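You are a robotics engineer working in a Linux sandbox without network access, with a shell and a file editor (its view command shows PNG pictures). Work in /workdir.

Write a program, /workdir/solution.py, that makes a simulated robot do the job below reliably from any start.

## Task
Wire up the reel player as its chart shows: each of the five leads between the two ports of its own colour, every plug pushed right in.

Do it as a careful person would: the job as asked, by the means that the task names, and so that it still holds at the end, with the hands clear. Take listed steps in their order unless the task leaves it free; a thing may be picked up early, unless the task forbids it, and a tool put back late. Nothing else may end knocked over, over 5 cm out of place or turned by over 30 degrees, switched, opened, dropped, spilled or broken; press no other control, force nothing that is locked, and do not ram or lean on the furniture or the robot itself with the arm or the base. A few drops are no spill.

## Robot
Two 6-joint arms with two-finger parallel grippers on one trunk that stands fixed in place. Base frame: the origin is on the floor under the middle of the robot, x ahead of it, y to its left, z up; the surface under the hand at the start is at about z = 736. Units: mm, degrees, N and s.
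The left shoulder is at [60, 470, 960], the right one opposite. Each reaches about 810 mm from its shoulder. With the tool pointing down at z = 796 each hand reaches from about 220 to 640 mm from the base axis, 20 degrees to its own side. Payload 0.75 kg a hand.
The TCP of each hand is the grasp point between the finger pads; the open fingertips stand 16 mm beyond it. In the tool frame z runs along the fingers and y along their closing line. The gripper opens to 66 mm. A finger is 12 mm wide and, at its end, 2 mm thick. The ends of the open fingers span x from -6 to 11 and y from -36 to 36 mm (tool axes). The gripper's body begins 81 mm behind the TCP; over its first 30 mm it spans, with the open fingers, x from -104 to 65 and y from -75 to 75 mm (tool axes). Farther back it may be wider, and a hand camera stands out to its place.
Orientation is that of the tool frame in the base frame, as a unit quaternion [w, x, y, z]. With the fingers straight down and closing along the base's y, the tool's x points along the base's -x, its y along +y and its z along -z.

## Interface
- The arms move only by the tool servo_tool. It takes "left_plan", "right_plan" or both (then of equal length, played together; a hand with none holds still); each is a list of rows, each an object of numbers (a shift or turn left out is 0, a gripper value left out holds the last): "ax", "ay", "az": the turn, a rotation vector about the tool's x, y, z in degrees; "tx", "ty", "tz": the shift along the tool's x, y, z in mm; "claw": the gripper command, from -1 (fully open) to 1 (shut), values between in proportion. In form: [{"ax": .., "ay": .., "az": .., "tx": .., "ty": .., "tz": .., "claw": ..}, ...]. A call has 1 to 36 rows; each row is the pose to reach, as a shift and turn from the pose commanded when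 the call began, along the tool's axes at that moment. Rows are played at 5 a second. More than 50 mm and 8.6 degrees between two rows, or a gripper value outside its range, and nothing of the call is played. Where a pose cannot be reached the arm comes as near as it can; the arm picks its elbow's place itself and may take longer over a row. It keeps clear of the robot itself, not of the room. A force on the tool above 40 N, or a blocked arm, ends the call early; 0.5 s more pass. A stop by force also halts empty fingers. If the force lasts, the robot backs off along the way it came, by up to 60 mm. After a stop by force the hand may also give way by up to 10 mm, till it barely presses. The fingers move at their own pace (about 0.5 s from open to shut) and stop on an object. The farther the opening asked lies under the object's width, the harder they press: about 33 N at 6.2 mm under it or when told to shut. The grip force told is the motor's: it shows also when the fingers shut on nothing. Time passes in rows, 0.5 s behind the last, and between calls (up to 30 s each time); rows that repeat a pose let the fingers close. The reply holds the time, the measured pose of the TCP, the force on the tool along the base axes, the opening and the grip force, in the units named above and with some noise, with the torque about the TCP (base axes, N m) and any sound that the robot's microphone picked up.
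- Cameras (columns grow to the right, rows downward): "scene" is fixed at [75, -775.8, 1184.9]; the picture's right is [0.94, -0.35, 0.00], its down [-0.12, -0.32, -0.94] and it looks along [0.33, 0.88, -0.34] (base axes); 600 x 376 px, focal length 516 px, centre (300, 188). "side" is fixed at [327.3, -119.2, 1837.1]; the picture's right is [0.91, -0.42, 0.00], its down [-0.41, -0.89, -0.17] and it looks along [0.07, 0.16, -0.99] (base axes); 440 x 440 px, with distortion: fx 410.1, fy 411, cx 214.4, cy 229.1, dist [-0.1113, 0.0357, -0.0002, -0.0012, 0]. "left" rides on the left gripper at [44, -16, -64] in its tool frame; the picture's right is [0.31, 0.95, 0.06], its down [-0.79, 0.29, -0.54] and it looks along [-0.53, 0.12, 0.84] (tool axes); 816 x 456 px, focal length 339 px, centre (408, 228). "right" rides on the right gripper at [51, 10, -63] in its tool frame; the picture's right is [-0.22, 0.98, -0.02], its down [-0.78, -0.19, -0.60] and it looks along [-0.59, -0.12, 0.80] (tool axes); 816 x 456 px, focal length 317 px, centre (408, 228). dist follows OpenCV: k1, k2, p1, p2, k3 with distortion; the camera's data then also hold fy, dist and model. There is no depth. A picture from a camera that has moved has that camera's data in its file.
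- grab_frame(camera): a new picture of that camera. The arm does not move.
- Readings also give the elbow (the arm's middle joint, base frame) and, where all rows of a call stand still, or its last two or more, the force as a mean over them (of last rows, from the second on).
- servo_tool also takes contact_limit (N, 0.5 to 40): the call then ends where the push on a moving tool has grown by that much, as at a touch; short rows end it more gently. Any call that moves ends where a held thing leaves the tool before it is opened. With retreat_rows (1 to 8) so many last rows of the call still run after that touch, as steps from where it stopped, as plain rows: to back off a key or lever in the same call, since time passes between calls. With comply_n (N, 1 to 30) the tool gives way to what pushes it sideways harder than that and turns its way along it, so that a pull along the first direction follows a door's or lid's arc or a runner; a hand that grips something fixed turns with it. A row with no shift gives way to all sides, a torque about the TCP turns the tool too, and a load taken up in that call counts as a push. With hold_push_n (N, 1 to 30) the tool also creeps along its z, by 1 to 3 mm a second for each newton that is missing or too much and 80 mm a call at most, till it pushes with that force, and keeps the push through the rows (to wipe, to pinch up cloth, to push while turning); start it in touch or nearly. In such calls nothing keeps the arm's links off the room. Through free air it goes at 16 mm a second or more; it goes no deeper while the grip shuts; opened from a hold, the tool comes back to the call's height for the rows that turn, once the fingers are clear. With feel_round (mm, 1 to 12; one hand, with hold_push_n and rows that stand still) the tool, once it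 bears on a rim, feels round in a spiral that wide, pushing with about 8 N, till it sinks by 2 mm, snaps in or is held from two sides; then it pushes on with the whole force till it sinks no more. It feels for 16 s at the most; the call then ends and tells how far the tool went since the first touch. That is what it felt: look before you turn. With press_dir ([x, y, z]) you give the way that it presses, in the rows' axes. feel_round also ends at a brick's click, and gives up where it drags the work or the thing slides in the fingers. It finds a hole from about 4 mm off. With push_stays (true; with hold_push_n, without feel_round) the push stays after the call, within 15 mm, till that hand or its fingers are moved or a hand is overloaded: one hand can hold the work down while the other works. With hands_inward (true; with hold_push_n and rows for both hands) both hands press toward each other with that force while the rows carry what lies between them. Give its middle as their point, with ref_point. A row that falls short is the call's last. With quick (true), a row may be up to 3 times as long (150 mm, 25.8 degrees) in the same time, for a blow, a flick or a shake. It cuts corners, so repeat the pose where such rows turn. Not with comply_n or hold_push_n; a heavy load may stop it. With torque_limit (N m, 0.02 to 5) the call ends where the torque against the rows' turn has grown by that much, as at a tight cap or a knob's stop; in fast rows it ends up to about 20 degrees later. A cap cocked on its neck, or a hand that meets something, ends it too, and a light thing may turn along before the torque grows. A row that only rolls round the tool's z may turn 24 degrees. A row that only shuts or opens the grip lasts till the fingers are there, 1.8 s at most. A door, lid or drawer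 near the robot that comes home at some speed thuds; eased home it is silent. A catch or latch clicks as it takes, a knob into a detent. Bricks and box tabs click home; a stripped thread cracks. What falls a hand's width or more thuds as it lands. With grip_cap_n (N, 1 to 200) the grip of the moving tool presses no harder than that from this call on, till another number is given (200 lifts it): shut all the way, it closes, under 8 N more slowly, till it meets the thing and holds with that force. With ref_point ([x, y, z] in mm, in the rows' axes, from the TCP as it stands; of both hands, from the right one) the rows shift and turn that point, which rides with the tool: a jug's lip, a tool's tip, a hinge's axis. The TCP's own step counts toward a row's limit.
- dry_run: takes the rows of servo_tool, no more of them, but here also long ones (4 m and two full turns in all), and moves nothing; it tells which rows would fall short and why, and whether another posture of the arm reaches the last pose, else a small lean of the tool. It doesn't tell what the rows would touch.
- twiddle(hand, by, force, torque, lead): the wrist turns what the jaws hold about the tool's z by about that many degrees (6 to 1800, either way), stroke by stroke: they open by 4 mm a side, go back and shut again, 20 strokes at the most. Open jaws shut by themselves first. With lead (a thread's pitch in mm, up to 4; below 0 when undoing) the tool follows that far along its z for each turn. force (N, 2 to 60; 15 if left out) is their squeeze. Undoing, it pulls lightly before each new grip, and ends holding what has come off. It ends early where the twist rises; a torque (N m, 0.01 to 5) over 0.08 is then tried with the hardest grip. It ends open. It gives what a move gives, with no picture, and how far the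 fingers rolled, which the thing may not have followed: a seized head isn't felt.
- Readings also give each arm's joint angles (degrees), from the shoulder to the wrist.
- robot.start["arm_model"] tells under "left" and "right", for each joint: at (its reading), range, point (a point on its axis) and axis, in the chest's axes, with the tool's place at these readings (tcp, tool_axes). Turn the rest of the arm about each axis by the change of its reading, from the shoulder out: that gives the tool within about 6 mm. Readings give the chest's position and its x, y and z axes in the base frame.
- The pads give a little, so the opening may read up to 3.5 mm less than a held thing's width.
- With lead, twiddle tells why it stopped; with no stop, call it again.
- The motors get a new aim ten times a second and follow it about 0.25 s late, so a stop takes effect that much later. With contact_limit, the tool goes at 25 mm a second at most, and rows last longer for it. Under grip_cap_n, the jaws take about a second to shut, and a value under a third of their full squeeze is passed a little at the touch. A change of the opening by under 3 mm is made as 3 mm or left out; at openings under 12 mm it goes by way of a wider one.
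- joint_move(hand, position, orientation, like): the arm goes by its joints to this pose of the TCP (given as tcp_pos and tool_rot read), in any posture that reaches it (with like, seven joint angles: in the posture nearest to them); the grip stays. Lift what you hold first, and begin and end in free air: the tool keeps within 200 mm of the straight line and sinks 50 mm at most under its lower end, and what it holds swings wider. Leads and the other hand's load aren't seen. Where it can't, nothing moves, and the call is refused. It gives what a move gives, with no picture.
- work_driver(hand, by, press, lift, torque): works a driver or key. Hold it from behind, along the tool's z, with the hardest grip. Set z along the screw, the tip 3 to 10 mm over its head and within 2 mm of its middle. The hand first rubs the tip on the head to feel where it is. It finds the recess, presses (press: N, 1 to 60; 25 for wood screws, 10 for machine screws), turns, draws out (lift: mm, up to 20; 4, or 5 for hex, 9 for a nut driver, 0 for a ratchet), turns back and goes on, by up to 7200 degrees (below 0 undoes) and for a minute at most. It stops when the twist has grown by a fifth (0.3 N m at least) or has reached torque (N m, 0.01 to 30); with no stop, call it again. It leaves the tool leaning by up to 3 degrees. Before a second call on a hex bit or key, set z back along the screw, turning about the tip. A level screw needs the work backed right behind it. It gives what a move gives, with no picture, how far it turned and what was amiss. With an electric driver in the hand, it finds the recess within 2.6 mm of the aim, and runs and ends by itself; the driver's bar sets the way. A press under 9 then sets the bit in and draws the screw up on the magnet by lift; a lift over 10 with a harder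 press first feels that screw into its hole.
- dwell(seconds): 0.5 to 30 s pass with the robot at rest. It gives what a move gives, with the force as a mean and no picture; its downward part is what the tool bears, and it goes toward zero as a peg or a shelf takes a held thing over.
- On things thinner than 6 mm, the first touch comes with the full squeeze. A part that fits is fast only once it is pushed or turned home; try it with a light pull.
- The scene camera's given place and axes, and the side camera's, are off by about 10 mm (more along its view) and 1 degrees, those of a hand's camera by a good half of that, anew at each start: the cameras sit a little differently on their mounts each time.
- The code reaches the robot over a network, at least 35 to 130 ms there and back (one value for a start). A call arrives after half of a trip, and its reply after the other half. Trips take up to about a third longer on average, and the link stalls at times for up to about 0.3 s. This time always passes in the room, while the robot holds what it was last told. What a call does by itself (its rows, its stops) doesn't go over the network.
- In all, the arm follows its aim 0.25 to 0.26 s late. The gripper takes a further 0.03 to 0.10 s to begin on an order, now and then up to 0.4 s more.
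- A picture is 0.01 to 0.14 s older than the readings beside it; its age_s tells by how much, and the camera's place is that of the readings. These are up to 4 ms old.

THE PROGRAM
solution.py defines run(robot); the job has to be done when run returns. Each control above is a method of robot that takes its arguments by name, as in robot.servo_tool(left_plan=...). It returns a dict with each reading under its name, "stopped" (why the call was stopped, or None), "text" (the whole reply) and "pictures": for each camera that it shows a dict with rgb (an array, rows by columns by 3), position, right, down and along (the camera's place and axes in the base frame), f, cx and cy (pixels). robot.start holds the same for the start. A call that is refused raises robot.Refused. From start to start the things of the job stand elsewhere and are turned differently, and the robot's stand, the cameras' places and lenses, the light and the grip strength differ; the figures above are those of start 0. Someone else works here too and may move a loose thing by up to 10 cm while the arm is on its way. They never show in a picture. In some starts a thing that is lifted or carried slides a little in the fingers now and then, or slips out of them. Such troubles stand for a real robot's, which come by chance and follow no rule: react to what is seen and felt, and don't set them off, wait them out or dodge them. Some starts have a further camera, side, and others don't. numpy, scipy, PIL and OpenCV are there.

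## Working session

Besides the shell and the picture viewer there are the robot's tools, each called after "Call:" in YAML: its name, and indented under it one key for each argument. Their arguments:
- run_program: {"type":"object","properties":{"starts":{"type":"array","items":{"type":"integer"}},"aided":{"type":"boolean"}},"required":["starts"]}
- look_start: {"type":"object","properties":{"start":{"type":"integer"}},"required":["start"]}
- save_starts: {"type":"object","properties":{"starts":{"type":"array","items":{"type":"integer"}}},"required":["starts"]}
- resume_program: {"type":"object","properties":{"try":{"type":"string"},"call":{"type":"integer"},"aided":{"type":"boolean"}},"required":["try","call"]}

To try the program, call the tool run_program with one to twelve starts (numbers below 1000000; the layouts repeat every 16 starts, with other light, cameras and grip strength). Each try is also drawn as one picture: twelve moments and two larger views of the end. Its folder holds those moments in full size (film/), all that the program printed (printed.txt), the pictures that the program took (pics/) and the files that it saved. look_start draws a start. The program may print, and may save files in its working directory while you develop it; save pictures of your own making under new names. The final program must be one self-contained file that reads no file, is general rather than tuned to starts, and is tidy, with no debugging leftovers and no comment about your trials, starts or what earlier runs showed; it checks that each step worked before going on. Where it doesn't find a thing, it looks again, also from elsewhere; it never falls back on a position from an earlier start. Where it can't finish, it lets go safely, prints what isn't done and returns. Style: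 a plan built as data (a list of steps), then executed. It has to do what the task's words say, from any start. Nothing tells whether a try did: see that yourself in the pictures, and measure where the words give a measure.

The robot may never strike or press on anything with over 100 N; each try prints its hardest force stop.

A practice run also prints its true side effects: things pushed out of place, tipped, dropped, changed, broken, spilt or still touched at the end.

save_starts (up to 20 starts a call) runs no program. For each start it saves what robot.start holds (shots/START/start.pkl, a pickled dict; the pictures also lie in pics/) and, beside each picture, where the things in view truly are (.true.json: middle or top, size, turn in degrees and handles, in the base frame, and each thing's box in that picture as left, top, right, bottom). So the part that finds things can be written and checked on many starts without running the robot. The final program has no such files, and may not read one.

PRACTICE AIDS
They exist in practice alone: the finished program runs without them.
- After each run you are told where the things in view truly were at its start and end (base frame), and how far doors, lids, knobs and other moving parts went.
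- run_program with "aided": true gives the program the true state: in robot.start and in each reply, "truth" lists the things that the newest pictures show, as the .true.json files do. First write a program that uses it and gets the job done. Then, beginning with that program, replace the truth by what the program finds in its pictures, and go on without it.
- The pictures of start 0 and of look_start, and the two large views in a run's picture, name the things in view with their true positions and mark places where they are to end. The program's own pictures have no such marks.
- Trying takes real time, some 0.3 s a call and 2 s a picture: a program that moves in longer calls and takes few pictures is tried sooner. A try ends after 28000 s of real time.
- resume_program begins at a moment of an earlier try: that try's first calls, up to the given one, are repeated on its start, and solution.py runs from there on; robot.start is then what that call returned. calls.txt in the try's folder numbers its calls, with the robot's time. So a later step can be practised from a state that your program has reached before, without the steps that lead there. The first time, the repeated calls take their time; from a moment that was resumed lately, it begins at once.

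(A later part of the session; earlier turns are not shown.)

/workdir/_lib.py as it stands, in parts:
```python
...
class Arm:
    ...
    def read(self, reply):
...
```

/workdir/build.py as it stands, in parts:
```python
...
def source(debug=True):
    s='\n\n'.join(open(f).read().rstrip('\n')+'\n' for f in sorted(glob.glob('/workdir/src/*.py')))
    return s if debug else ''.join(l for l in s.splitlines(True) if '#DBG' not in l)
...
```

```bash
cd /workdir && python3 build.py dev && python3 -c "import solution" && cat > names.py <<'E'
import ast,builtins,sys,re,collections
s=open(sys.argv[1]).read();t=ast.parse(s)
st={n.id for n in ast.walk(t) if isinstance(n,ast.Name) and not isinstance(n.ctx,ast.Load)}|{n.name for n in ast.walk(t) if isinstance(n,(ast.FunctionDef,ast.ClassDef,ast.ExceptHandler))}|{n.arg for n in ast.walk(t) if isinstance(n,ast.arg)}|{(a.asname or a.name) for n in ast.walk(t) if isinstance(n,(ast.Import,ast.ImportFrom)) for a in n.names}
ld={n.id for n in ast.walk(t) if isinstance(n,ast.Name) and isinstance(n.ctx,ast.Load)};at={n.attr for n in ast.walk(t) if isinstance(n,ast.Attribute) and isinstance(n.ctx,ast.Load)}
print('undefined',ld-st-set(dir(builtins)));print('unused',st-ld-at-{None,'_','__init__'})
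print('attrs set only',{n.attr for n in ast.walk(t) if isinstance(n,ast.Attribute) and isinstance(n.ctx,ast.Store)}-at)
for f in ast.walk(t):
    if isinstance(f,ast.FunctionDef):
        a={n.id for n in ast.walk(f) if isinstance(n,ast.Name) and isinstance(n.ctx,ast.Store)}|{n.arg for n in ast.walk(f) if isinstance(n,ast.arg)}
        u=a-{n.id for n in ast.walk(f) if isinstance(n,ast.Name) and isinstance(n.ctx,ast.Load)}-{'_','self'}
        if u: print(f.name,u)
print('long',[(i+1,len(l)) for i,l in enumerate(s.split('\n')) if len(l)>120])
E
cat build.py; python3 -c "
import build
open('/tmp/clean.py','w').write(build.source())"; python3 names.py /tmp/clean.py
```

```text
"""build.py -> clean solution.py; build.py dev [extra...] -> with #DBG lines and logging"""
import glob,sys,re
def source(debug=True):
    s='\n\n'.join(open(f).read().rstrip('\n')+'\n' for f in sorted(glob.glob('/workdir/src/*.py')))
    return s if debug else ''.join(l for l in s.splitlines(True) if '#DBG' not in l)
if __name__=='__main__':
    a=sys.argv[1:]
    open('/workdir/solution.py','w').write(source(bool(a))+''.join('\n\n'+open(f'/workdir/dev/{x}.py').read() for x in (['rec']+[x for x in a if x!='dev'] if a else [])))
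undefined {'six', 'REC', 'brief', 'dbg', 'Rec'}
unused {'run'}
attrs set only set()
long [(346, 122), (493, 122), (603, 121), (628, 122), (785, 124), (828, 125), (1081, 123), (1090, 126), (1139, 123), (1193, 123), (1235, 158), (1285, 153), (1306, 201), (1324, 124), (1340, 165), (1404, 126), (1482, 147), (1622, 140), (1650, 153), (1679, 171), (1788, 199)]
```

Call:
run_program:
  starts: [34,39,37,47,24,26,27,29,35,36,44,46]

```text
start 34: the program ran to its end; ended at 1325 s after 1047 calls; force stops 0; side effects: none; picture: runs/022_start34/film.png
truly, at the start (base frame, mm): red sound lead middle [269.0, -132.0, 751.0]; red sound plug middle [390.0, -168.0, 753.0], turned -122.0 degrees; red sound plug middle [354.0, -231.0, 753.0], turned -123.0 degrees; blue usb lead middle [310.0, -103.0, 750.0]; blue usb plug middle [415.0, -37.0, 752.0], turned -76.0 degrees; blue usb plug middle [436.0, -107.0, 752.0], turned -75.0 degrees; white sound lead middle [272.0, 51.0, 750.0]; white sound plug middle [385.0, 109.0, 753.0], turned -80.0 degrees; white sound plug middle [398.0, 38.0, 753.0], turned -80.0 degrees; green power lead middle [270.0, -339.0, 750.0]; green power plug middle [392.0, -309.0, 754.0], turned -93.0 degrees; green power plug middle [388.0, -381.0, 754.0], turned -93.0 degrees; yellow video lead middle [401.0, 250.0, 750.0]; yellow video plug middle [526.0, 256.0, 753.0], turned -104.0 degrees; yellow video plug middle [508.0, 187.0, 753.0], turned -104.0 degrees; tiny paintbrush middle [216.0, -513.0, 790.0], turned 82.0 degrees
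truly, at the end (base frame, mm): red sound lead middle [382.0, -286.0, 781.0]; red sound plug middle [444.0, -424.0, 790.0], turned -98.0 degrees; red sound plug middle [478.0, -170.0, 789.0], turned -97.0 degrees; blue usb lead middle [365.0, -144.0, 767.0]; blue usb plug middle [489.0, -76.0, 788.0], turned -98.0 degrees; blue usb plug middle [465.0, -245.0, 789.0], turned -98.0 degrees; white sound lead middle [411.0, 141.0, 769.0]; white sound plug middle [536.0, 240.0, 789.0], turned -98.0 degrees; white sound plug middle [504.0, 17.0, 789.0], turned -98.0 degrees; green power lead middle [359.0, -212.0, 768.0]; green power plug middle [482.0, -123.0, 789.0], turned -97.0 degrees; green power plug middle [454.0, -332.0, 789.0], turned -99.0 degrees; yellow video lead middle [396.0, 75.0, 767.0]; yellow video plug middle [516.0, 118.0, 789.0], turned -98.0 degrees; yellow video plug middle [495.0, -29.0, 789.0], turned -98.0 degrees; hourglass middle [483.0, 429.0, 818.0], turned -98.0 degrees

start 39: the program ran to its end; ended at 1232 s after 976 calls; force stops 1, the hardest at 40 N; side effects: none; picture: runs/022_start39/film.png
truly, at the start (base frame, mm): red sound lead middle [398.0, -104.0, 745.0]; red sound plug middle [497.0, -25.0, 748.0], turned -68.0 degrees; red sound plug middle [524.0, -92.0, 748.0], turned -68.0 degrees; blue usb lead middle [317.0, 12.0, 745.0]; blue usb plug middle [422.0, 78.0, 748.0], turned -75.0 degrees; blue usb plug middle [441.0, 8.0, 748.0], turned -75.0 degrees; white sound lead middle [258.0, 254.0, 747.0]; white sound plug middle [385.0, 258.0, 748.0], turned -96.0 degrees; white sound plug middle [368.0, 194.0, 748.0], turned -105.0 degrees; green power lead middle [387.0, -297.0, 745.0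]; green power plug middle [466.0, -201.0, 749.0], turned -56.0 degrees; green power plug middle [506.0, -260.0, 749.0], turned -56.0 degrees; yellow video lead middle [273.0, 322.0, 745.0]; yellow video plug middle [371.0, 398.0, 748.0], turned -69.0 degrees; yellow video plug middle [397.0, 331.0, 748.0], turned -70.0 degrees; tiny paintbrush middle [397.0, -388.0, 787.0], turned 102.0 degrees
truly, at the end (base frame, mm): red sound lead middle [456.0, -118.0, 762.0]; red sound plug middle [530.0, 28.0, 783.0], turned -77.0 degrees; red sound plug middle [584.0, -225.0, 783.0], turned -79.0 degrees; blue usb lead middle [415.0, 14.0, 763.0]; blue usb plug middle [509.0, 117.0, 783.0], turned -78.0 degrees; blue usb plug middle [544.0, -50.0, 783.0], turned -78.0 degrees; white sound lead middle [373.0, 294.0, 779.0]; white sound plug middle [445.0, 430.0, 783.0], turned 102.0 degrees; white sound plug middle [492.0, 206.0, 783.0], turned 102.0 degrees; green power lead middle [435.0, -59.0, 762.0]; green power plug middle [519.0, 72.0, 783.0], turned -77.0 degrees; green power plug middle [562.0, -136.0, 783.0], turned -78.0 degrees; yellow video lead middle [371.0, 215.0, 761.0]; yellow video plug middle [468.0, 309.0, 783.0], turned -78.0 degrees; yellow video plug middle [499.0, 161.0, 783.0], turned -78.0 degrees; tiny paintbrush middle [397.0, -388.0, 787.0], turned 102.0 degrees

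start 37: the program ran to its end; ended at 1410 s after 1110 calls; force stops 5, the hardest at 40 N; side effects: none; picture: runs/022_start37/film.png
truly, at the start (base frame, mm): red sound lead middle [367.0, -41.0, 740.0]; red sound plug middle [492.0, -44.0, 743.0], turned -108.0 degrees; red sound plug middle [469.0, -113.0, 743.0], turned -108.0 degrees; blue usb lead middle [349.0, 68.0, 741.0]; blue usb plug middle [472.0, 79.0, 743.0], turned -101.0 degrees; blue usb plug middle [456.0, 8.0, 743.0], turned -101.0 degrees; white sound lead middle [313.0, 118.0, 741.0]; white sound plug middle [414.0, 190.0, 743.0], turned -72.0 degrees; white sound plug middle [439.0, 121.0, 743.0], turned -72.0 degrees; green power lead middle [320.0, -198.0, 741.0]; green power plug middle [437.0, -237.0, 744.0], turned -125.0 degrees; green power plug middle [395.0, -296.0, 744.0], turned -125.0 degrees; yellow video lead middle [310.0, 247.0, 741.0]; yellow video plug middle [391.0, 339.0, 744.0], turned -59.0 degrees; yellow video plug middle [429.0, 278.0, 744.0], turned -59.0 degrees; tiny paintbrush middle [267.0, -399.0, 779.0], turned 87.0 degrees
truly, at the end (base frame, mm): red sound lead middle [401.0, -141.0, 758.0]; red sound plug middle [505.0, -26.0, 776.0], turned -92.0 degrees; red sound plug middle [492.0, -290.0, 776.0], turned -93.0 degrees; blue usb lead middle [428.0, 34.0, 760.0]; blue usb plug middle [506.0, 60.0, 776.0], turned -93.0 degrees; blue usb plug middle [498.0, -110.0, 776.0], turned -93.0 degrees; white sound lead middle [419.0, 243.0, 757.0]; white sound plug middle [523.0, 379.0, 776.0], turned -92.0 degrees; white sound plug middle [513.0, 146.0, 776.0], turned -92.0 degrees; green power lead middle [395.0, -101.0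, 757.0]; green power plug middle [505.0, 17.0, 776.0], turned -92.0 degrees; green power plug middle [495.0, -198.0, 776.0], turned -93.0 degrees; yellow video lead middle [399.0, 185.0, 755.0]; yellow video plug middle [515.0, 257.0, 776.0], turned -93.0 degrees; yellow video plug middle [508.0, 103.0, 776.0], turned -93.0 degrees; tiny paintbrush middle [267.0, -399.0, 779.0], turned 87.0 degrees

start 47: the program ran to its end; ended at 1355 s after 1060 calls; force stops 2, the hardest at 40 N; side effects: none; picture: runs/022_start47/film.png
truly, at the start (base frame, mm): red sound lead middle [367.0, -154.0, 738.0]; red sound plug middle [493.0, -158.0, 740.0], turned -108.0 degrees; red sound plug middle [469.0, -226.0, 740.0], turned -109.0 degrees; blue usb lead middle [376.0, -79.0, 738.0]; blue usb plug middle [458.0, 14.0, 739.0], turned -57.0 degrees; blue usb plug middle [494.0, -47.0, 739.0], turned -60.0 degrees; white sound lead middle [306.0, 153.0, 739.0]; white sound plug middle [431.0, 141.0, 740.0], turned -107.0 degrees; white sound plug middle [402.0, 73.0, 740.0], turned -115.0 degrees; green power lead middle [266.0, -226.0, 737.0]; green power plug middle [384.0, -257.0, 740.0], turned -122.0 degrees; green power plug middle [346.0, -318.0, 740.0], turned -122.0 degrees; yellow video lead middle [325.0, 207.0, 737.0]; yellow video plug middle [414.0, 284.0, 740.0], turned -71.0 degrees; yellow video plug middle [452.0, 219.0, 740.0], turned -68.0 degrees
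truly, at the end (base frame, mm): red sound lead middle [430.0, -195.0, 754.0]; red sound plug middle [524.0, -59.0, 772.0], turned -88.0 degrees; red sound plug middle [535.0, -324.0, 772.0], turned -88.0 degrees; blue usb lead middle [411.0, -68.0, 753.0]; blue usb plug middle [518.0, 25.0, 772.0], turned -87.0 degrees; blue usb plug middle [526.0, -144.0, 772.0], turned -89.0 degrees; white sound lead middle [417.0, 209.0, 765.0]; white sound plug middle [504.0, 345.0, 772.0], turned 93.0 degrees; white sound plug middle [516.0, 109.0, 772.0], turned 93.0 degrees; green power lead middle [418.0, -129.0, 756.0]; green power plug middle [520.0, -17.0, 772.0], turned -87.0 degrees; green power plug middle [530.0, -233.0, 773.0], turned -87.0 degrees; yellow video lead middle [408.0, 172.0, 755.0]; yellow video plug middle [508.0, 222.0, 772.0], turned -88.0 degrees; yellow video plug middle [516.0, 67.0, 772.0], turned -88.0 degrees; tiny paintbrush middle [320.0, -455.0, 779.0], turned 93.0 degrees

start 24: the program ran to its end; ended at 1274 s after 987 calls; force stops 2, the hardest at 40 N; side effects: none; picture: runs/022_start24/film.png
truly, at the start (base frame, mm): red sound lead middle [292.0, -149.0, 742.0]; red sound plug middle [418.0, -158.0, 744.0], turned -112.0 degrees; red sound plug middle [388.0, -233.0, 744.0], turned -113.0 degrees; blue usb lead middle [319.0, -85.0, 742.0]; blue usb plug middle [406.0, 3.0, 744.0], turned -61.0 degrees; blue usb plug middle [440.0, -61.0, 744.0], turned -64.0 degrees; white sound lead middle [376.0, 221.0, 741.0]; white sound plug middle [500.0, 243.0, 744.0], turned -96.0 degrees; white sound plug middle [492.0, 172.0, 744.0], turned -96.0 degrees; green power lead middle [357.0, -324.0,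 742.0]; green power plug middle [479.0, -346.0, 745.0], turned -117.0 degrees; green power plug middle [446.0, -410.0, 745.0], turned -117.0 degrees; yellow video lead middle [285.0, 336.0, 742.0]; yellow video plug middle [402.0, 295.0, 745.0], turned -127.0 degrees; yellow video plug middle [359.0, 237.0, 745.0], turned -126.0 degrees; tiny paintbrush middle [275.0, -480.0, 784.0], turned 87.0 degrees
truly, at the end (base frame, mm): red sound lead middle [402.0, -235.0, 758.0]; red sound plug middle [510.0, -110.0, 778.0], turned -92.0 degrees; red sound plug middle [497.0, -370.0, 779.0], turned -93.0 degrees; blue usb lead middle [395.0, -102.0, 758.0]; blue usb plug middle [511.0, -20.0, 778.0], turned -93.0 degrees; blue usb plug middle [504.0, -190.0, 778.0], turned -93.0 degrees; white sound lead middle [416.0, 189.0, 758.0]; white sound plug middle [529.0, 299.0, 779.0], turned -92.0 degrees; white sound plug middle [518.0, 69.0, 778.0], turned -93.0 degrees; green power lead middle [396.0, -165.0, 760.0]; green power plug middle [510.0, -65.0, 778.0], turned -92.0 degrees; green power plug middle [500.0, -278.0, 778.0], turned -93.0 degrees; yellow video lead middle [403.0, 103.0, 760.0]; yellow video plug middle [521.0, 177.0, 779.0], turned -93.0 degrees; yellow video plug middle [514.0, 24.0, 778.0], turned -93.0 degrees; tiny paintbrush middle [275.0, -480.0, 784.0], turned 87.0 degrees

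start 26: the program ran to its end; ended at 1220 s after 960 calls; force stops 2, the hardest at 40 N; side effects: none; picture: runs/022_start26/film.png
truly, at the start (base frame, mm): red sound lead middle [328.0, -190.0, 739.0]; red sound plug middle [453.0, -180.0, 742.0], turned -102.0 degrees; red sound plug middle [438.0, -250.0, 742.0], turned -102.0 degrees; blue usb lead middle [287.0, -20.0, 739.0]; blue usb plug middle [410.0, -29.0, 741.0], turned -111.0 degrees; blue usb plug middle [384.0, -96.0, 741.0], turned -111.0 degrees; white sound lead middle [391.0, 140.0, 739.0]; white sound plug middle [518.0, 165.0, 742.0], turned -102.0 degrees; white sound plug middle [503.0, 94.0, 742.0], turned -102.0 degrees; green power lead middle [307.0, -360.0, 739.0]; green power plug middle [420.0, -308.0, 742.0], turned -82.0 degrees; green power plug middle [429.0, -379.0, 742.0], turned -82.0 degrees; yellow video lead middle [299.0, 223.0, 739.0]; yellow video plug middle [413.0, 271.0, 742.0], turned -84.0 degrees; yellow video plug middle [420.0, 200.0, 742.0], turned -84.0 degrees; tiny paintbrush middle [267.0, -482.0, 778.0], turned 86.0 degrees
truly, at the end (base frame, mm): red sound lead middle [403.0, -234.0, 757.0]; red sound plug middle [514.0, -115.0, 775.0], turned -94.0 degrees; red sound plug middle [494.0, -377.0, 775.0], turned -95.0 degrees; blue usb lead middle [399.0, -103.0, 756.0]; blue usb plug middle [517.0, -28.0, 775.0], turned -94.0 degrees; blue usb plug middle [505.0, -198.0, 775.0], turned -94.0 degrees; white sound lead middle [427.0, 175.0, 754.0]; white sound plug middle [542.0, 291.0, 775.0], turned -93.0 degrees; white sound plug middle [526.0, 59.0, 775.0], turned -95.0 degrees; green power lead middle [400.0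, -177.0, 753.0]; green power plug middle [514.0, -73.0, 775.0], turned -91.0 degrees; green power plug middle [499.0, -285.0, 775.0], turned -94.0 degrees; yellow video lead middle [412.0, 100.0, 755.0]; yellow video plug middle [531.0, 168.0, 775.0], turned -94.0 degrees; yellow video plug middle [520.0, 16.0, 775.0], turned -95.0 degrees; tiny paintbrush middle [267.0, -482.0, 778.0], turned 86.0 degrees

start 27: the program ran to its end; ended at 1425 s after 1119 calls; force stops 5, the hardest at 40 N; side effects: none; picture: runs/022_start27/film.png
truly, at the start (base frame, mm): red sound lead middle [297.0, -198.0, 740.0]; red sound plug middle [388.0, -103.0, 741.0], turned -58.0 degrees; red sound plug middle [416.0, -167.0, 741.0], turned -59.0 degrees; blue usb lead middle [328.0, 30.0, 738.0]; blue usb plug middle [453.0, 28.0, 741.0], turned -108.0 degrees; blue usb plug middle [430.0, -40.0, 741.0], turned -108.0 degrees; white sound lead middle [266.0, 99.0, 740.0]; white sound plug middle [392.0, 91.0, 741.0], turned -110.0 degrees; white sound plug middle [368.0, 23.0, 741.0], turned -111.0 degrees; green power lead middle [299.0, -272.0, 739.0]; green power plug middle [405.0, -222.0, 743.0], turned -83.0 degrees; green power plug middle [429.0, -284.0, 742.0], turned -82.0 degrees; yellow video lead middle [324.0, 286.0, 739.0]; yellow video plug middle [448.0, 283.0, 742.0], turned -109.0 degrees; yellow video plug middle [425.0, 214.0, 742.0], turned -109.0 degrees; tiny paintbrush middle [323.0, -440.0, 776.0], turned 95.0 degrees
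truly, at the end (base frame, mm): red sound lead middle [414.0, -168.0, 756.0]; red sound plug middle [504.0, -44.0, 776.0], turned -84.0 degrees; red sound plug middle [528.0, -301.0, 777.0], turned -85.0 degrees; blue usb lead middle [436.0, -43.0, 769.0]; blue usb plug middle [494.0, 47.0, 776.0], turned -85.0 degrees; blue usb plug middle [509.0, -122.0, 777.0], turned -85.0 degrees; white sound lead middle [371.0, 235.0, 756.0]; white sound plug middle [468.0, 366.0, 777.0], turned -84.0 degrees; white sound plug middle [488.0, 139.0, 776.0], turned -84.0 degrees; green power lead middle [405.0, -133.0, 757.0]; green power plug middle [498.0, 2.0, 777.0], turned -84.0 degrees; green power plug middle [517.0, -210.0, 777.0], turned -85.0 degrees; yellow video lead middle [374.0, 187.0, 755.0]; yellow video plug middle [476.0, 244.0, 776.0], turned -85.0 degrees; yellow video plug middle [489.0, 94.0, 777.0], turned -87.0 degrees; tiny paintbrush middle [323.0, -440.0, 776.0], turned 95.0 degrees

start 29: the program ran to its end; ended at 1223 s after 974 calls; force stops 3, the hardest at 40 N; side effects: none; picture: runs/022_start29/film.png
truly, at the start (base frame, mm): red sound lead middle [335.0, -132.0, 741.0]; red sound plug middle [455.0, -89.0, 742.0], turned -87.0 degrees; red sound plug middle [458.0, -161.0, 742.0], turned -87.0 degrees; blue usb lead middle [327.0, -74.0, 740.0]; blue usb plug middle [450.0, -55.0, 742.0], turned -98.0 degrees; blue usb plug middle [440.0, -126.0, 742.0], turned -98.0 degrees; white sound lead middle [351.0, 60.0, 740.0]; white sound plug middle [425.0, 163.0, 742.0], turned -52.0 degrees; white sound plug middle [469.0, 106.0, 742.0], turned -52.0 degrees; green power lead middle [368.0, -289.0, 740.0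]; green power plug middle [492.0, -289.0, 743.0], turned -107.0 degrees; green power plug middle [471.0, -358.0, 743.0], turned -107.0 degrees; yellow video lead middle [336.0, 342.0, 740.0]; yellow video plug middle [460.0, 344.0, 743.0], turned -106.0 degrees; yellow video plug middle [440.0, 274.0, 743.0], turned -106.0 degrees; tiny paintbrush middle [327.0, -442.0, 778.0], turned 93.0 degrees
truly, at the end (base frame, mm): red sound lead middle [428.0, -185.0, 759.0]; red sound plug middle [525.0, -53.0, 777.0], turned -87.0 degrees; red sound plug middle [538.0, -312.0, 778.0], turned -88.0 degrees; blue usb lead middle [409.0, -51.0, 756.0]; blue usb plug middle [518.0, 38.0, 777.0], turned -87.0 degrees; blue usb plug middle [526.0, -132.0, 777.0], turned -87.0 degrees; white sound lead middle [402.0, 236.0, 757.0]; white sound plug middle [506.0, 357.0, 777.0], turned -87.0 degrees; white sound plug middle [516.0, 129.0, 777.0], turned -88.0 degrees; green power lead middle [417.0, -119.0, 757.0]; green power plug middle [521.0, -8.0, 777.0], turned -87.0 degrees; green power plug middle [531.0, -220.0, 777.0], turned -87.0 degrees; yellow video lead middle [398.0, 155.0, 756.0]; yellow video plug middle [509.0, 234.0, 777.0], turned -87.0 degrees; yellow video plug middle [516.0, 83.0, 777.0], turned -87.0 degrees; tiny paintbrush middle [327.0, -442.0, 778.0], turned 93.0 degrees

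start 35: the program ran to its end; ended at 1378 s after 1088 calls; force stops 2, the hardest at 40 N; side effects: none; picture: runs/022_start35/film.png
truly, at the start (base frame, mm): red sound lead middle [280.0, -132.0, 744.0]; red sound plug middle [405.0, -129.0, 746.0], turned -106.0 degrees; red sound plug middle [385.0, -199.0, 746.0], turned -106.0 degrees; blue usb lead middle [305.0, 43.0, 746.0]; blue usb plug middle [418.0, -1.0, 746.0], turned -128.0 degrees; blue usb plug middle [375.0, -59.0, 746.0], turned -128.0 degrees; white sound lead middle [312.0, 122.0, 745.0]; white sound plug middle [438.0, 132.0, 746.0], turned -102.0 degrees; white sound plug middle [419.0, 62.0, 746.0], turned -103.0 degrees; green power lead middle [336.0, -393.0, 744.0]; green power plug middle [456.0, -365.0, 747.0], turned -94.0 degrees; green power plug middle [450.0, -437.0, 747.0], turned -94.0 degrees; yellow video lead middle [274.0, 176.0, 744.0]; yellow video plug middle [376.0, 245.0, 747.0], turned -73.0 degrees; yellow video plug middle [396.0, 176.0, 747.0], turned -72.0 degrees; hourglass middle [453.0, 457.0, 805.0], turned -94.0 degrees
truly, at the end (base frame, mm): red sound lead middle [388.0, -255.0, 761.0]; red sound plug middle [498.0, -133.0, 779.0], turned -94.0 degrees; red sound plug middle [478.0, -397.0, 779.0], turned -94.0 degrees; blue usb lead middle [384.0, -126.0, 759.0]; blue usb plug middle [502.0, -48.0, 779.0], turned -94.0 degrees; blue usb plug middle [490.0, -218.0, 779.0], turned -94.0 degrees; white sound lead middle [413.0, 161.0, 759.0]; white sound plug middle [526.0, 271.0, 779.0], turned -94.0 degrees; white sound plug middle [511.0, 36.0, 779.0], turned -95.0 degrees; green power lead middle [384.0, -195.0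, 761.0]; green power plug middle [499.0, -91.0, 779.0], turned -93.0 degrees; green power plug middle [483.0, -305.0, 779.0], turned -95.0 degrees; yellow video lead middle [398.0, 81.0, 759.0]; yellow video plug middle [516.0, 148.0, 778.0], turned -94.0 degrees; yellow video plug middle [505.0, -6.0, 779.0], turned -94.0 degrees; hourglass middle [453.0, 457.0, 805.0], turned -94.0 degrees

start 36: the program ran to its end; ended at 1019 s after 739 calls; force stops 2, the hardest at 40 N; side effects: none; picture: runs/022_start36/film.png
truly, at the start (base frame, mm): red sound lead middle [322.0, -62.0, 750.0]; red sound plug middle [446.0, -32.0, 752.0], turned -89.0 degrees; red sound plug middle [440.0, -104.0, 752.0], turned -95.0 degrees; blue usb lead middle [360.0, -19.0, 749.0]; blue usb plug middle [406.0, 90.0, 752.0], turned -45.0 degrees; blue usb plug middle [472.0, 48.0, 752.0], turned -42.0 degrees; white sound lead middle [275.0, 182.0, 749.0]; white sound plug middle [365.0, 270.0, 752.0], turned -63.0 degrees; white sound plug middle [398.0, 206.0, 752.0], turned -63.0 degrees; green power lead middle [487.0, -294.0, 749.0]; green power plug middle [583.0, -216.0, 753.0], turned -68.0 degrees; green power plug middle [610.0, -282.0, 753.0], turned -68.0 degrees; yellow video lead middle [348.0, 247.0, 750.0]; yellow video plug middle [415.0, 351.0, 752.0], turned -50.0 degrees; yellow video plug middle [461.0, 296.0, 752.0], turned -50.0 degrees; tiny paintbrush middle [416.0, -383.0, 789.0], turned 103.0 degrees
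truly, at the end (base frame, mm): red sound lead middle [389.0, -4.0, 754.0]; red sound plug middle [545.0, 37.0, 786.0], turned -78.0 degrees; red sound plug middle [443.0, -105.0, 752.0], turned -108.0 degrees; blue usb lead middle [432.0, 15.0, 766.0]; blue usb plug middle [523.0, 123.0, 786.0], turned -77.0 degrees; blue usb plug middle [561.0, -43.0, 786.0], turned -77.0 degrees; white sound lead middle [375.0, 299.0, 766.0]; white sound plug middle [455.0, 436.0, 786.0], turned -77.0 degrees; white sound plug middle [506.0, 210.0, 786.0], turned -78.0 degrees; green power lead middle [419.0, -120.0, 752.0]; green power plug middle [458.0, 42.0, 755.0], turned -33.0 degrees; green power plug middle [559.0, -233.0, 753.0], turned -127.0 degrees; yellow video lead middle [385.0, 218.0, 766.0]; yellow video plug middle [480.0, 315.0, 786.0], turned -77.0 degrees; yellow video plug middle [513.0, 166.0, 786.0], turned -77.0 degrees; tiny paintbrush middle [416.0, -383.0, 789.0], turned 103.0 degrees
Not done: plug the green lead into port 6 from the left (no loose plug is to be seen)
Not done: plug the red lead into port 10 from the left (no loose plug is to be seen)
Not done: plug the green lead into port 9 from the left (no loose plug is to be seen)
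Not done: plug the white lead into port 1 from the left (a pose is out of reach)
Not done: plug the yellow lead into port 2 from the left (a pose is out of reach)
Not done: plug the white lead into port 3 from the left (a pose is out of reach)
Not done: plug the yellow lead into port 4 from the left (a pose is out of reach)
Not done: plug the blue lead into port 5 from the left (a pose is out of reach)
Not done: plug the red lead into port 7 from the left (a pose is out of reach)
Not done: plug the blue lead into port 8 from the left (a pose is out of reach)
Not done: clear the hands (a pose is out of reach)

start 44: the program ran to its end; ended at 1359 s after 1049 calls; force stops 4, the hardest at 40 N; side effects: none; picture: runs/022_start44/film.png
truly, at the start (base frame, mm): red sound lead middle [300.0, -201.0, 738.0]; red sound plug middle [426.0, -214.0, 741.0], turned -113.0 degrees; red sound plug middle [398.0, -281.0, 741.0], turned -113.0 degrees; blue usb lead middle [285.0, -27.0, 738.0]; blue usb plug middle [403.0, 12.0, 740.0], turned -88.0 degrees; blue usb plug middle [405.0, -60.0, 740.0], turned -88.0 degrees; white sound lead middle [343.0, 149.0, 738.0]; white sound plug middle [469.0, 164.0, 741.0], turned -100.0 degrees; white sound plug middle [457.0, 93.0, 741.0], turned -100.0 degrees; green power lead middle [304.0, -411.0, 738.0]; green power plug middle [412.0, -350.0, 742.0], turned -77.0 degrees; green power plug middle [428.0, -420.0, 742.0], turned -77.0 degrees; yellow video lead middle [274.0, 197.0, 739.0]; yellow video plug middle [376.0, 270.0, 741.0], turned -71.0 degrees; yellow video plug middle [398.0, 201.0, 741.0], turned -71.0 degrees; tiny paintbrush middle [223.0, -495.0, 780.0], turned 82.0 degrees
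truly, at the end (base frame, mm): red sound lead middle [369.0, -262.0, 757.0]; red sound plug middle [489.0, -151.0, 776.0], turned -98.0 degrees; red sound plug middle [453.0, -407.0, 776.0], turned -98.0 degrees; blue usb lead middle [375.0, -129.0, 755.0]; blue usb plug middle [499.0, -60.0, 776.0], turned -97.0 degrees; blue usb plug middle [475.0, -228.0, 776.0], turned -98.0 degrees; white sound lead middle [423.0, 159.0, 755.0]; white sound plug middle [547.0, 257.0, 776.0], turned -98.0 degrees; white sound plug middle [515.0, 31.0, 776.0], turned -98.0 degrees; green power lead middle [369.0, -200.0, 756.0]; green power plug middle [493.0, -106.0, 776.0], turned -97.0 degrees; green power plug middle [463.0, -315.0, 776.0], turned -98.0 degrees; yellow video lead middle [403.0, 79.0, 754.0]; yellow video plug middle [527.0, 136.0, 776.0], turned -98.0 degrees; yellow video plug middle [506.0, -14.0, 776.0], turned -98.0 degrees; hourglass middle [493.0, 446.0, 806.0], turned -98.0 degrees

start 46: the program ran to its end; ended at 1325 s after 1088 calls; force stops 5, the hardest at 40 N; side effects: none; picture: runs/022_start46/film.png
truly, at the start (base frame, mm): red sound lead middle [265.0, -208.0, 734.0]; red sound plug middle [365.0, -130.0, 737.0], turned -69.0 degrees; red sound plug middle [391.0, -198.0, 737.0], turned -69.0 degrees; blue usb lead middle [279.0, -52.0, 734.0]; blue usb plug middle [384.0, 15.0, 737.0], turned -74.0 degrees; blue usb plug middle [403.0, -55.0, 737.0], turned -74.0 degrees; white sound lead middle [333.0, 81.0, 734.0]; white sound plug middle [445.0, 139.0, 737.0], turned -79.0 degrees; white sound plug middle [459.0, 68.0, 737.0], turned -79.0 degrees; green power lead middle [339.0, -261.0, 734.0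]; green power plug middle [461.0, -211.0, 738.0], turned -114.0 degrees; green power plug middle [431.0, -277.0, 738.0], turned -114.0 degrees; yellow video lead middle [378.0, 300.0, 734.0]; yellow video plug middle [496.0, 262.0, 737.0], turned -125.0 degrees; yellow video plug middle [455.0, 203.0, 737.0], turned -125.0 degrees; tiny paintbrush middle [235.0, -492.0, 776.0], turned 86.0 degrees
truly, at the end (base frame, mm): red sound lead middle [368.0, -249.0, 753.0]; red sound plug middle [480.0, -130.0, 771.0], turned -94.0 degrees; red sound plug middle [461.0, -389.0, 771.0], turned -95.0 degrees; blue usb lead middle [366.0, -114.0, 751.0]; blue usb plug middle [484.0, -40.0, 771.0], turned -94.0 degrees; blue usb plug middle [472.0, -209.0, 771.0], turned -94.0 degrees; white sound lead middle [394.0, 168.0, 751.0]; white sound plug middle [493.0, 49.0, 771.0], turned -95.0 degrees; green power lead middle [372.0, -210.0, 752.0]; green power plug middle [481.0, -84.0, 771.0], turned -95.0 degrees; green power plug middle [465.0, -297.0, 771.0], turned -95.0 degrees; yellow video lead middle [380.0, 92.0, 750.0]; yellow video plug middle [499.0, 157.0, 771.0], turned -93.0 degrees; yellow video plug middle [488.0, 5.0, 771.0], turned -94.0 degrees; hourglass middle [442.0, 465.0, 794.0], turned -94.0 degrees; tiny paintbrush middle [235.0, -492.0, 776.0], turned 86.0 degrees
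```

```bash
cd /workdir && ls && ./sm 022 | head -150
```

```text
_lib.py
b3.py
base.py
build.py
c1.py
c10.py
c11.py
c12.py
c13.py
c14.py
c15.py
c2.py
c3.py
c4.py
c5.py
c6.py
c7.py
c8.py
c9.py
d1.py
d10.py
d11.py
d12.py
d13.py
d14.py
d15.py
d16.py
d17.py
d18.py
d19.py
d2.py
d20.py
d21.py
d22.py
d23.py
d24.py
d25.py
d26.py
d3.py
d4.py
d5.py
d6.py
d7.py
d8.py
d9.py
dev
e.py
ed.py
fing.pkl
kin.py
lg
mkres.py
mont.py
names.py
off.py
old
pics
plot.py
runs
shots
show.py
show2.py
slides.py
sm
solution.py
src
start0
tx.py
v
== 022_start24 [985 1269s]
[191] STOPPED r1 r 40N [220] RELAY left 0 -13 27 [-144.0 161.3] [593] STOPPED r1 l 40N [665] PRESS white left 20 push 22 [-1.8 0.6 -0.3] False [903] PRESS red right 15 push 22 [-2.8 -1.2 -0.8] False 
== 022_start26 [958 1216s]
[336] PRESS white left 35 push 22.0 [-1.5 0.5 1.3] False [360] PRESS white left 35 push 27 [-0.9 0.0 1.0] False [576] STOPPED r1 r 40N [652] PRESS green right 25 push 22.0 [-2.9 -0.5 0.1] False [664] STOPPED r1 r 40N [736] PRESS red right 15 push 20 [-2.9 -0.0 -0.7] False 
== 022_start27 [1117 1420s]
[192] STOPPED r1 l 40N [216] STOPPED r1 l 40N [384] STOPPED r1 l 40N [523] PRESS red right 20 push 22.0 [3.1 -3.8 11.0] False [534] PRESS red right 20 push 26.0 [3.0 -2.0 10.5] False [544] STOPPED r1 r 40N [609] !something keeps the fingers from the plug [619] !neither the plug nor its cable can be reached [860] STOPPED r1 r 40N [1013] PRESS red right 20 push 21 [-1.7 0.3 -0.7] False [1101] PRESS blue right 35 push 26 [0.1 0.1 -0.9] False 
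== 022_start29 [972 1218s]
[191] STOPPED r1 l 40N [471] STOPPED r1 l 40N [495] STOPPED r1 l 40N [639] PRESS white left 15 push 20 [-3.4 1.0 1.0] False [796] PRESS green right 30 push 22.0 [-1.8 -0.9 -0.3] False [820] PRESS green right 30 push 27 [-0.4 -0.9 0.6] False [890] PRESS red right 20 push 22 [-5.1 -0.7 0.1] False 
== 022_start34 [1045 1320s]
[299] RELAY left 20 -13 20 [-64.0 161.5] [409] PRESS yellow right 40 push 26 [-1.5 0.4 1.0] False [503] PRESS yellow left 35 push 26 [-0.4 0.0 0.4] False [644] PRESS red right 35 push 20 [-3.3 -1.0 0.5] False [727] PRESS white left 25 push 22.0 [-4.1 0.1 1.1] False [962] PRESS red right 15 push 21 [-4.3 -0.5 0.0] False 
== 022_start35 [1086 1374s]
[161] !a pose is out of reach [168] RELAY drag left 5 -34 28 [224] RELAY left 20 -13 22 [-144.0 55.3] [312] STOPPED r1 r 40N [663] PRESS white left 35 push 20.0 [-3.6 0.3 0.9] False [741] PRESS white left 20 push 22.0 [-4.6 0.3 1.0] False [752] PRESS white left 20 push 26.0 [-1.6 0.2 0.7] False [786] PRESS white left 20 push 27 [0.4 0.1 0.3] False [861] STOPPED r2 r 40N [1007] PRESS red right 15 push 20 [-1.5 -0.8 0.3] False 
== 022_start36 [739 1019s]
Not done: plug the green lead into port 6 from the left (no loose plug is to be seen)
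Not done: plug the red lead into port 10 from the left (no loose plug is to be seen)
Not done: plug the green lead into port 9 from the left (no loose plug is to be seen)
Not done: plug the white lead into port 1 from the left (a pose is out of reach)
Not done: plug the yellow lead into port 2 from the left (a pose is out of reach)
Not done: plug the white lead into port 3 from the left (a pose is out of reach)
Not done: plug the yellow lead into port 4 from the left (a pose is out of reach)
Not done: plug the blue lead into port 5 from the left (a pose is out of reach)
Not done: plug the red lead into port 7 from the left (a pose is out of reach)
Not done: plug the blue lead into port 8 from the left (a pose is out of reach)
Not done: clear the hands (a pose is out of reach)
[409] STOPPED r1 r 40N [548] STOPPED r1 l 40N [662] RELAY right 20 -13 29 [-84.0 -48.9] [739] !a pose is out of reach [739] !no loose plug is to be seen [739] !no loose plug is to be seen [739] !no loose plug is to be seen [739] !no loose plug is to be seen [739] !no loose plug is to be seen [739] !no loose plug is to be seen [739] !no loose plug is to be seen [739] !no loose plug is to be seen [739] !no loose plug is to be seen [739] !no loose plug is to be seen [739] !a pose is out of reach [739] !a pose is out of reach [739] !a pose is out of reach [739] !a pose is out of reach [739] !a pose is out of reach [739] !a pose is out of reach [739] !a pose is out of reach [739] !a pose is out of reach [739] !a pose is out of reach [739] !a pose is out of reach [739] !a pose is out of reach [739] !a pose is out of reach [739] !a pose is out of reach [739] !a pose is out of reach [739] !a pose is out of reach [739] !no loose plug is to be seen [739] !no loose plug is to be seen [739] !no loose plug is to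 be seen [739] !a pose is out of reach [739] !a pose is out of reach [739] !a pose is out of reach [739] !a pose is out of reach [739] !a pose is out of reach [739] !a pose is out of reach [739] !no loose plug is to be seen [739] !no loose plug is to be seen [739] !no loose plug is to be seen [739] !no loose plug is to be seen [739] !no loose plug is to be seen [739] !no loose plug is to be seen [739] !a pose is out of reach [739] !a pose is out of reach [739] !a pose is out of reach [739] !a pose is out of reach [739] !a pose is out of reach [739] !a pose is out of reach [739] !a pose is out of reach [739] !a pose is out of reach [739] !a pose is out of reach [739] !a pose is out of reach [739] !a pose is out of reach [739] !a pose is out of reach [739] !a pose is out of reach [739] !a pose is out of reach [739] !a pose is out of reach [739] !no loose plug is to be seen [739] !no loose plug is to be seen [739] !no loose plug is to be seen [739] !a pose is out of reach [739] !a pose is out of reach [739] !a pose is out of reach [739] !a pose is out of reach [739] !a pose is out of reach [739] !a pose is out of reach [739] !no loose plug is to be seen [739] !no loose plug is to be seen [739] !no loose plug is to be seen [739] !no loose plug is to be seen [739] !no loose plug is to be seen [739] !no loose plug is to be seen [739] !a pose is out of reach [739] !a pose is out of reach [739] !a pose is out of reach [739] !a pose is out of reach [739] !a pose is out of reach [739] !a pose is out of reach [739] !a pose is out of reach [739] !a pose is out of reach [739] !a pose is out of reach [739] !a pose is out of reach [739] !a pose is out of reach [739] !a pose is out of reach [739] !a pose is out of reach [739] !a pose is out of reach [739] !a pose is out of reach [739] !no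 loose plug is to be seen [739] !no loose plug is to be seen [739] !no loose plug is to be seen [739] !a pose is out of reach [739] !a pose is out of reach [739] !a pose is out of reach [739] !a pose is out of reach [739] !a pose is out of reach [739] !a pose is out of reach [739] !no loose plug is to be seen [739] !no loose plug is to be seen [739] !no loose plug is to be seen [739] !no loose plug is to be seen [739] !no loose plug is to be seen [739] !no loose plug is to be seen [739] !a pose is out of reach [739] !a pose is out of reach 
== 022_start37 [1108 1405s]
[192] STOPPED r1 l 40N [410] PRESS white left 35 push 21 [-2.0 -0.8 -0.3] False [421] STOPPED r1 l 40N [569] PRESS red right 20 push 22 [-0.3 -0.9 -0.7] False [606] RELAY left 30 -13 22 [-84.0 -79.5] [697] PRESS blue right 30 push 20.0 [-4.9 -0.3 -1.2] False [707] PRESS blue right 30 push 27 [-2.4 -0.1 -1.1] False [730] PRESS blue right 35 push 26 [-0.8 0.2 0.1] False [747] RELAY drag right 20 -92 18 [828] PRESS red right 20 push 20.0 [-3.8 -0.8 -1.0] False [839] STOPPED r1 r 40N [846] STOPPED r1 r 40N [869] PRESS red right 40 push 20 [-3.8 -0.4 -0.7] False [878] STOPPED r1 r 40N [1025] PRESS green right 35 push 20.0 [-3.9 -0.3 -0.5] False 
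== 022_start39 [974 1228s]
[505] RELAY right 10 -13 27 [-124.0 -19.0] [598] STOPPED r2 l 40N [743] PRESS red right 30 push 22 [-2.8 -0.1 0.0] False [820] PRESS red right 35 push 22 [-2.6 -0.3 -0.3] False 
== 022_start44 [1047 1354s]
[216] STOPPED r1 r 40N [291] STOPPED r1 l 40N [570] PRESS blue right 35 push 22.0 [-3.1 -0.2 -0.0] False [594] PRESS blue right 35 push 27 [-0.6 -0.2 0.2] False [666] PRESS white left 25 push 21 [-1.7 -0.1 -0.1] False [750] PRESS green right 10 push 21.0 [-3.8 -0.3 -0.0] False [760] STOPPED r1 r 40N [766] STOPPED r1 r 40N [790] PRESS green right 35 push 20 [-4.7 -0.0 0.2] False [871] PRESS green right 20 push 20.0 [-2.8 -0.5 -0.2] False [882] PRESS green right 20 push 26.0 [-0.4 -0.5 0.2] False [966] PRESS red right 15 push 22.0 [-2.8 0.0 0.4] False 
== 022_start46 [1086 1319s]
[216] STOPPED r1 r 40N [239] STOPPED r1 r 40N [315] STOPPED r2 l 40N [385] PRESS red right 15 push 20 [-3.2 -1.6 -1.4] False [396] STOPPED r2 r 40N [608] PRESS red right 10 push 21 [-4.7 -0.8 -0.5] False [614] STOPPED stopped in row 1 (right hand): the held thing left the tool;  [617] PRESS red right 10 push 13.0 [4.6 -2.4 7.8] False [801] PRESS blue right 35 push 26 [-0.8 -0.9 0.6] False [829] RELAY left 30 -13 25 [-104.0 281.2] [1036] STOPPED r1 r 40N 
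== 022_start47 [1058 1350s]
[200] STOPPED r1 r 40N [346] PRESS yellow left 35 push 22.0 [-3.5 -0.2 1.3] False [501] PRESS white left 30 push 20 [-2.8 -0.3 0.4] False [588] PRESS white left 20 push 22.0 [-2.7 0.2 -0.3] False [620] PRESS white left 20 push 26 [0.2 -0.2 -0.5] False [648] RELAY right 30 -13 30 [-84.0 -154.3] [810] PRESS red right 25 push 20 [-4.3 0.6 -0.0] False [898] STOPPED r2 r 40N [975] PRESS green right 30 push 21.0 [-2.3 0.3 0.5] False 
```

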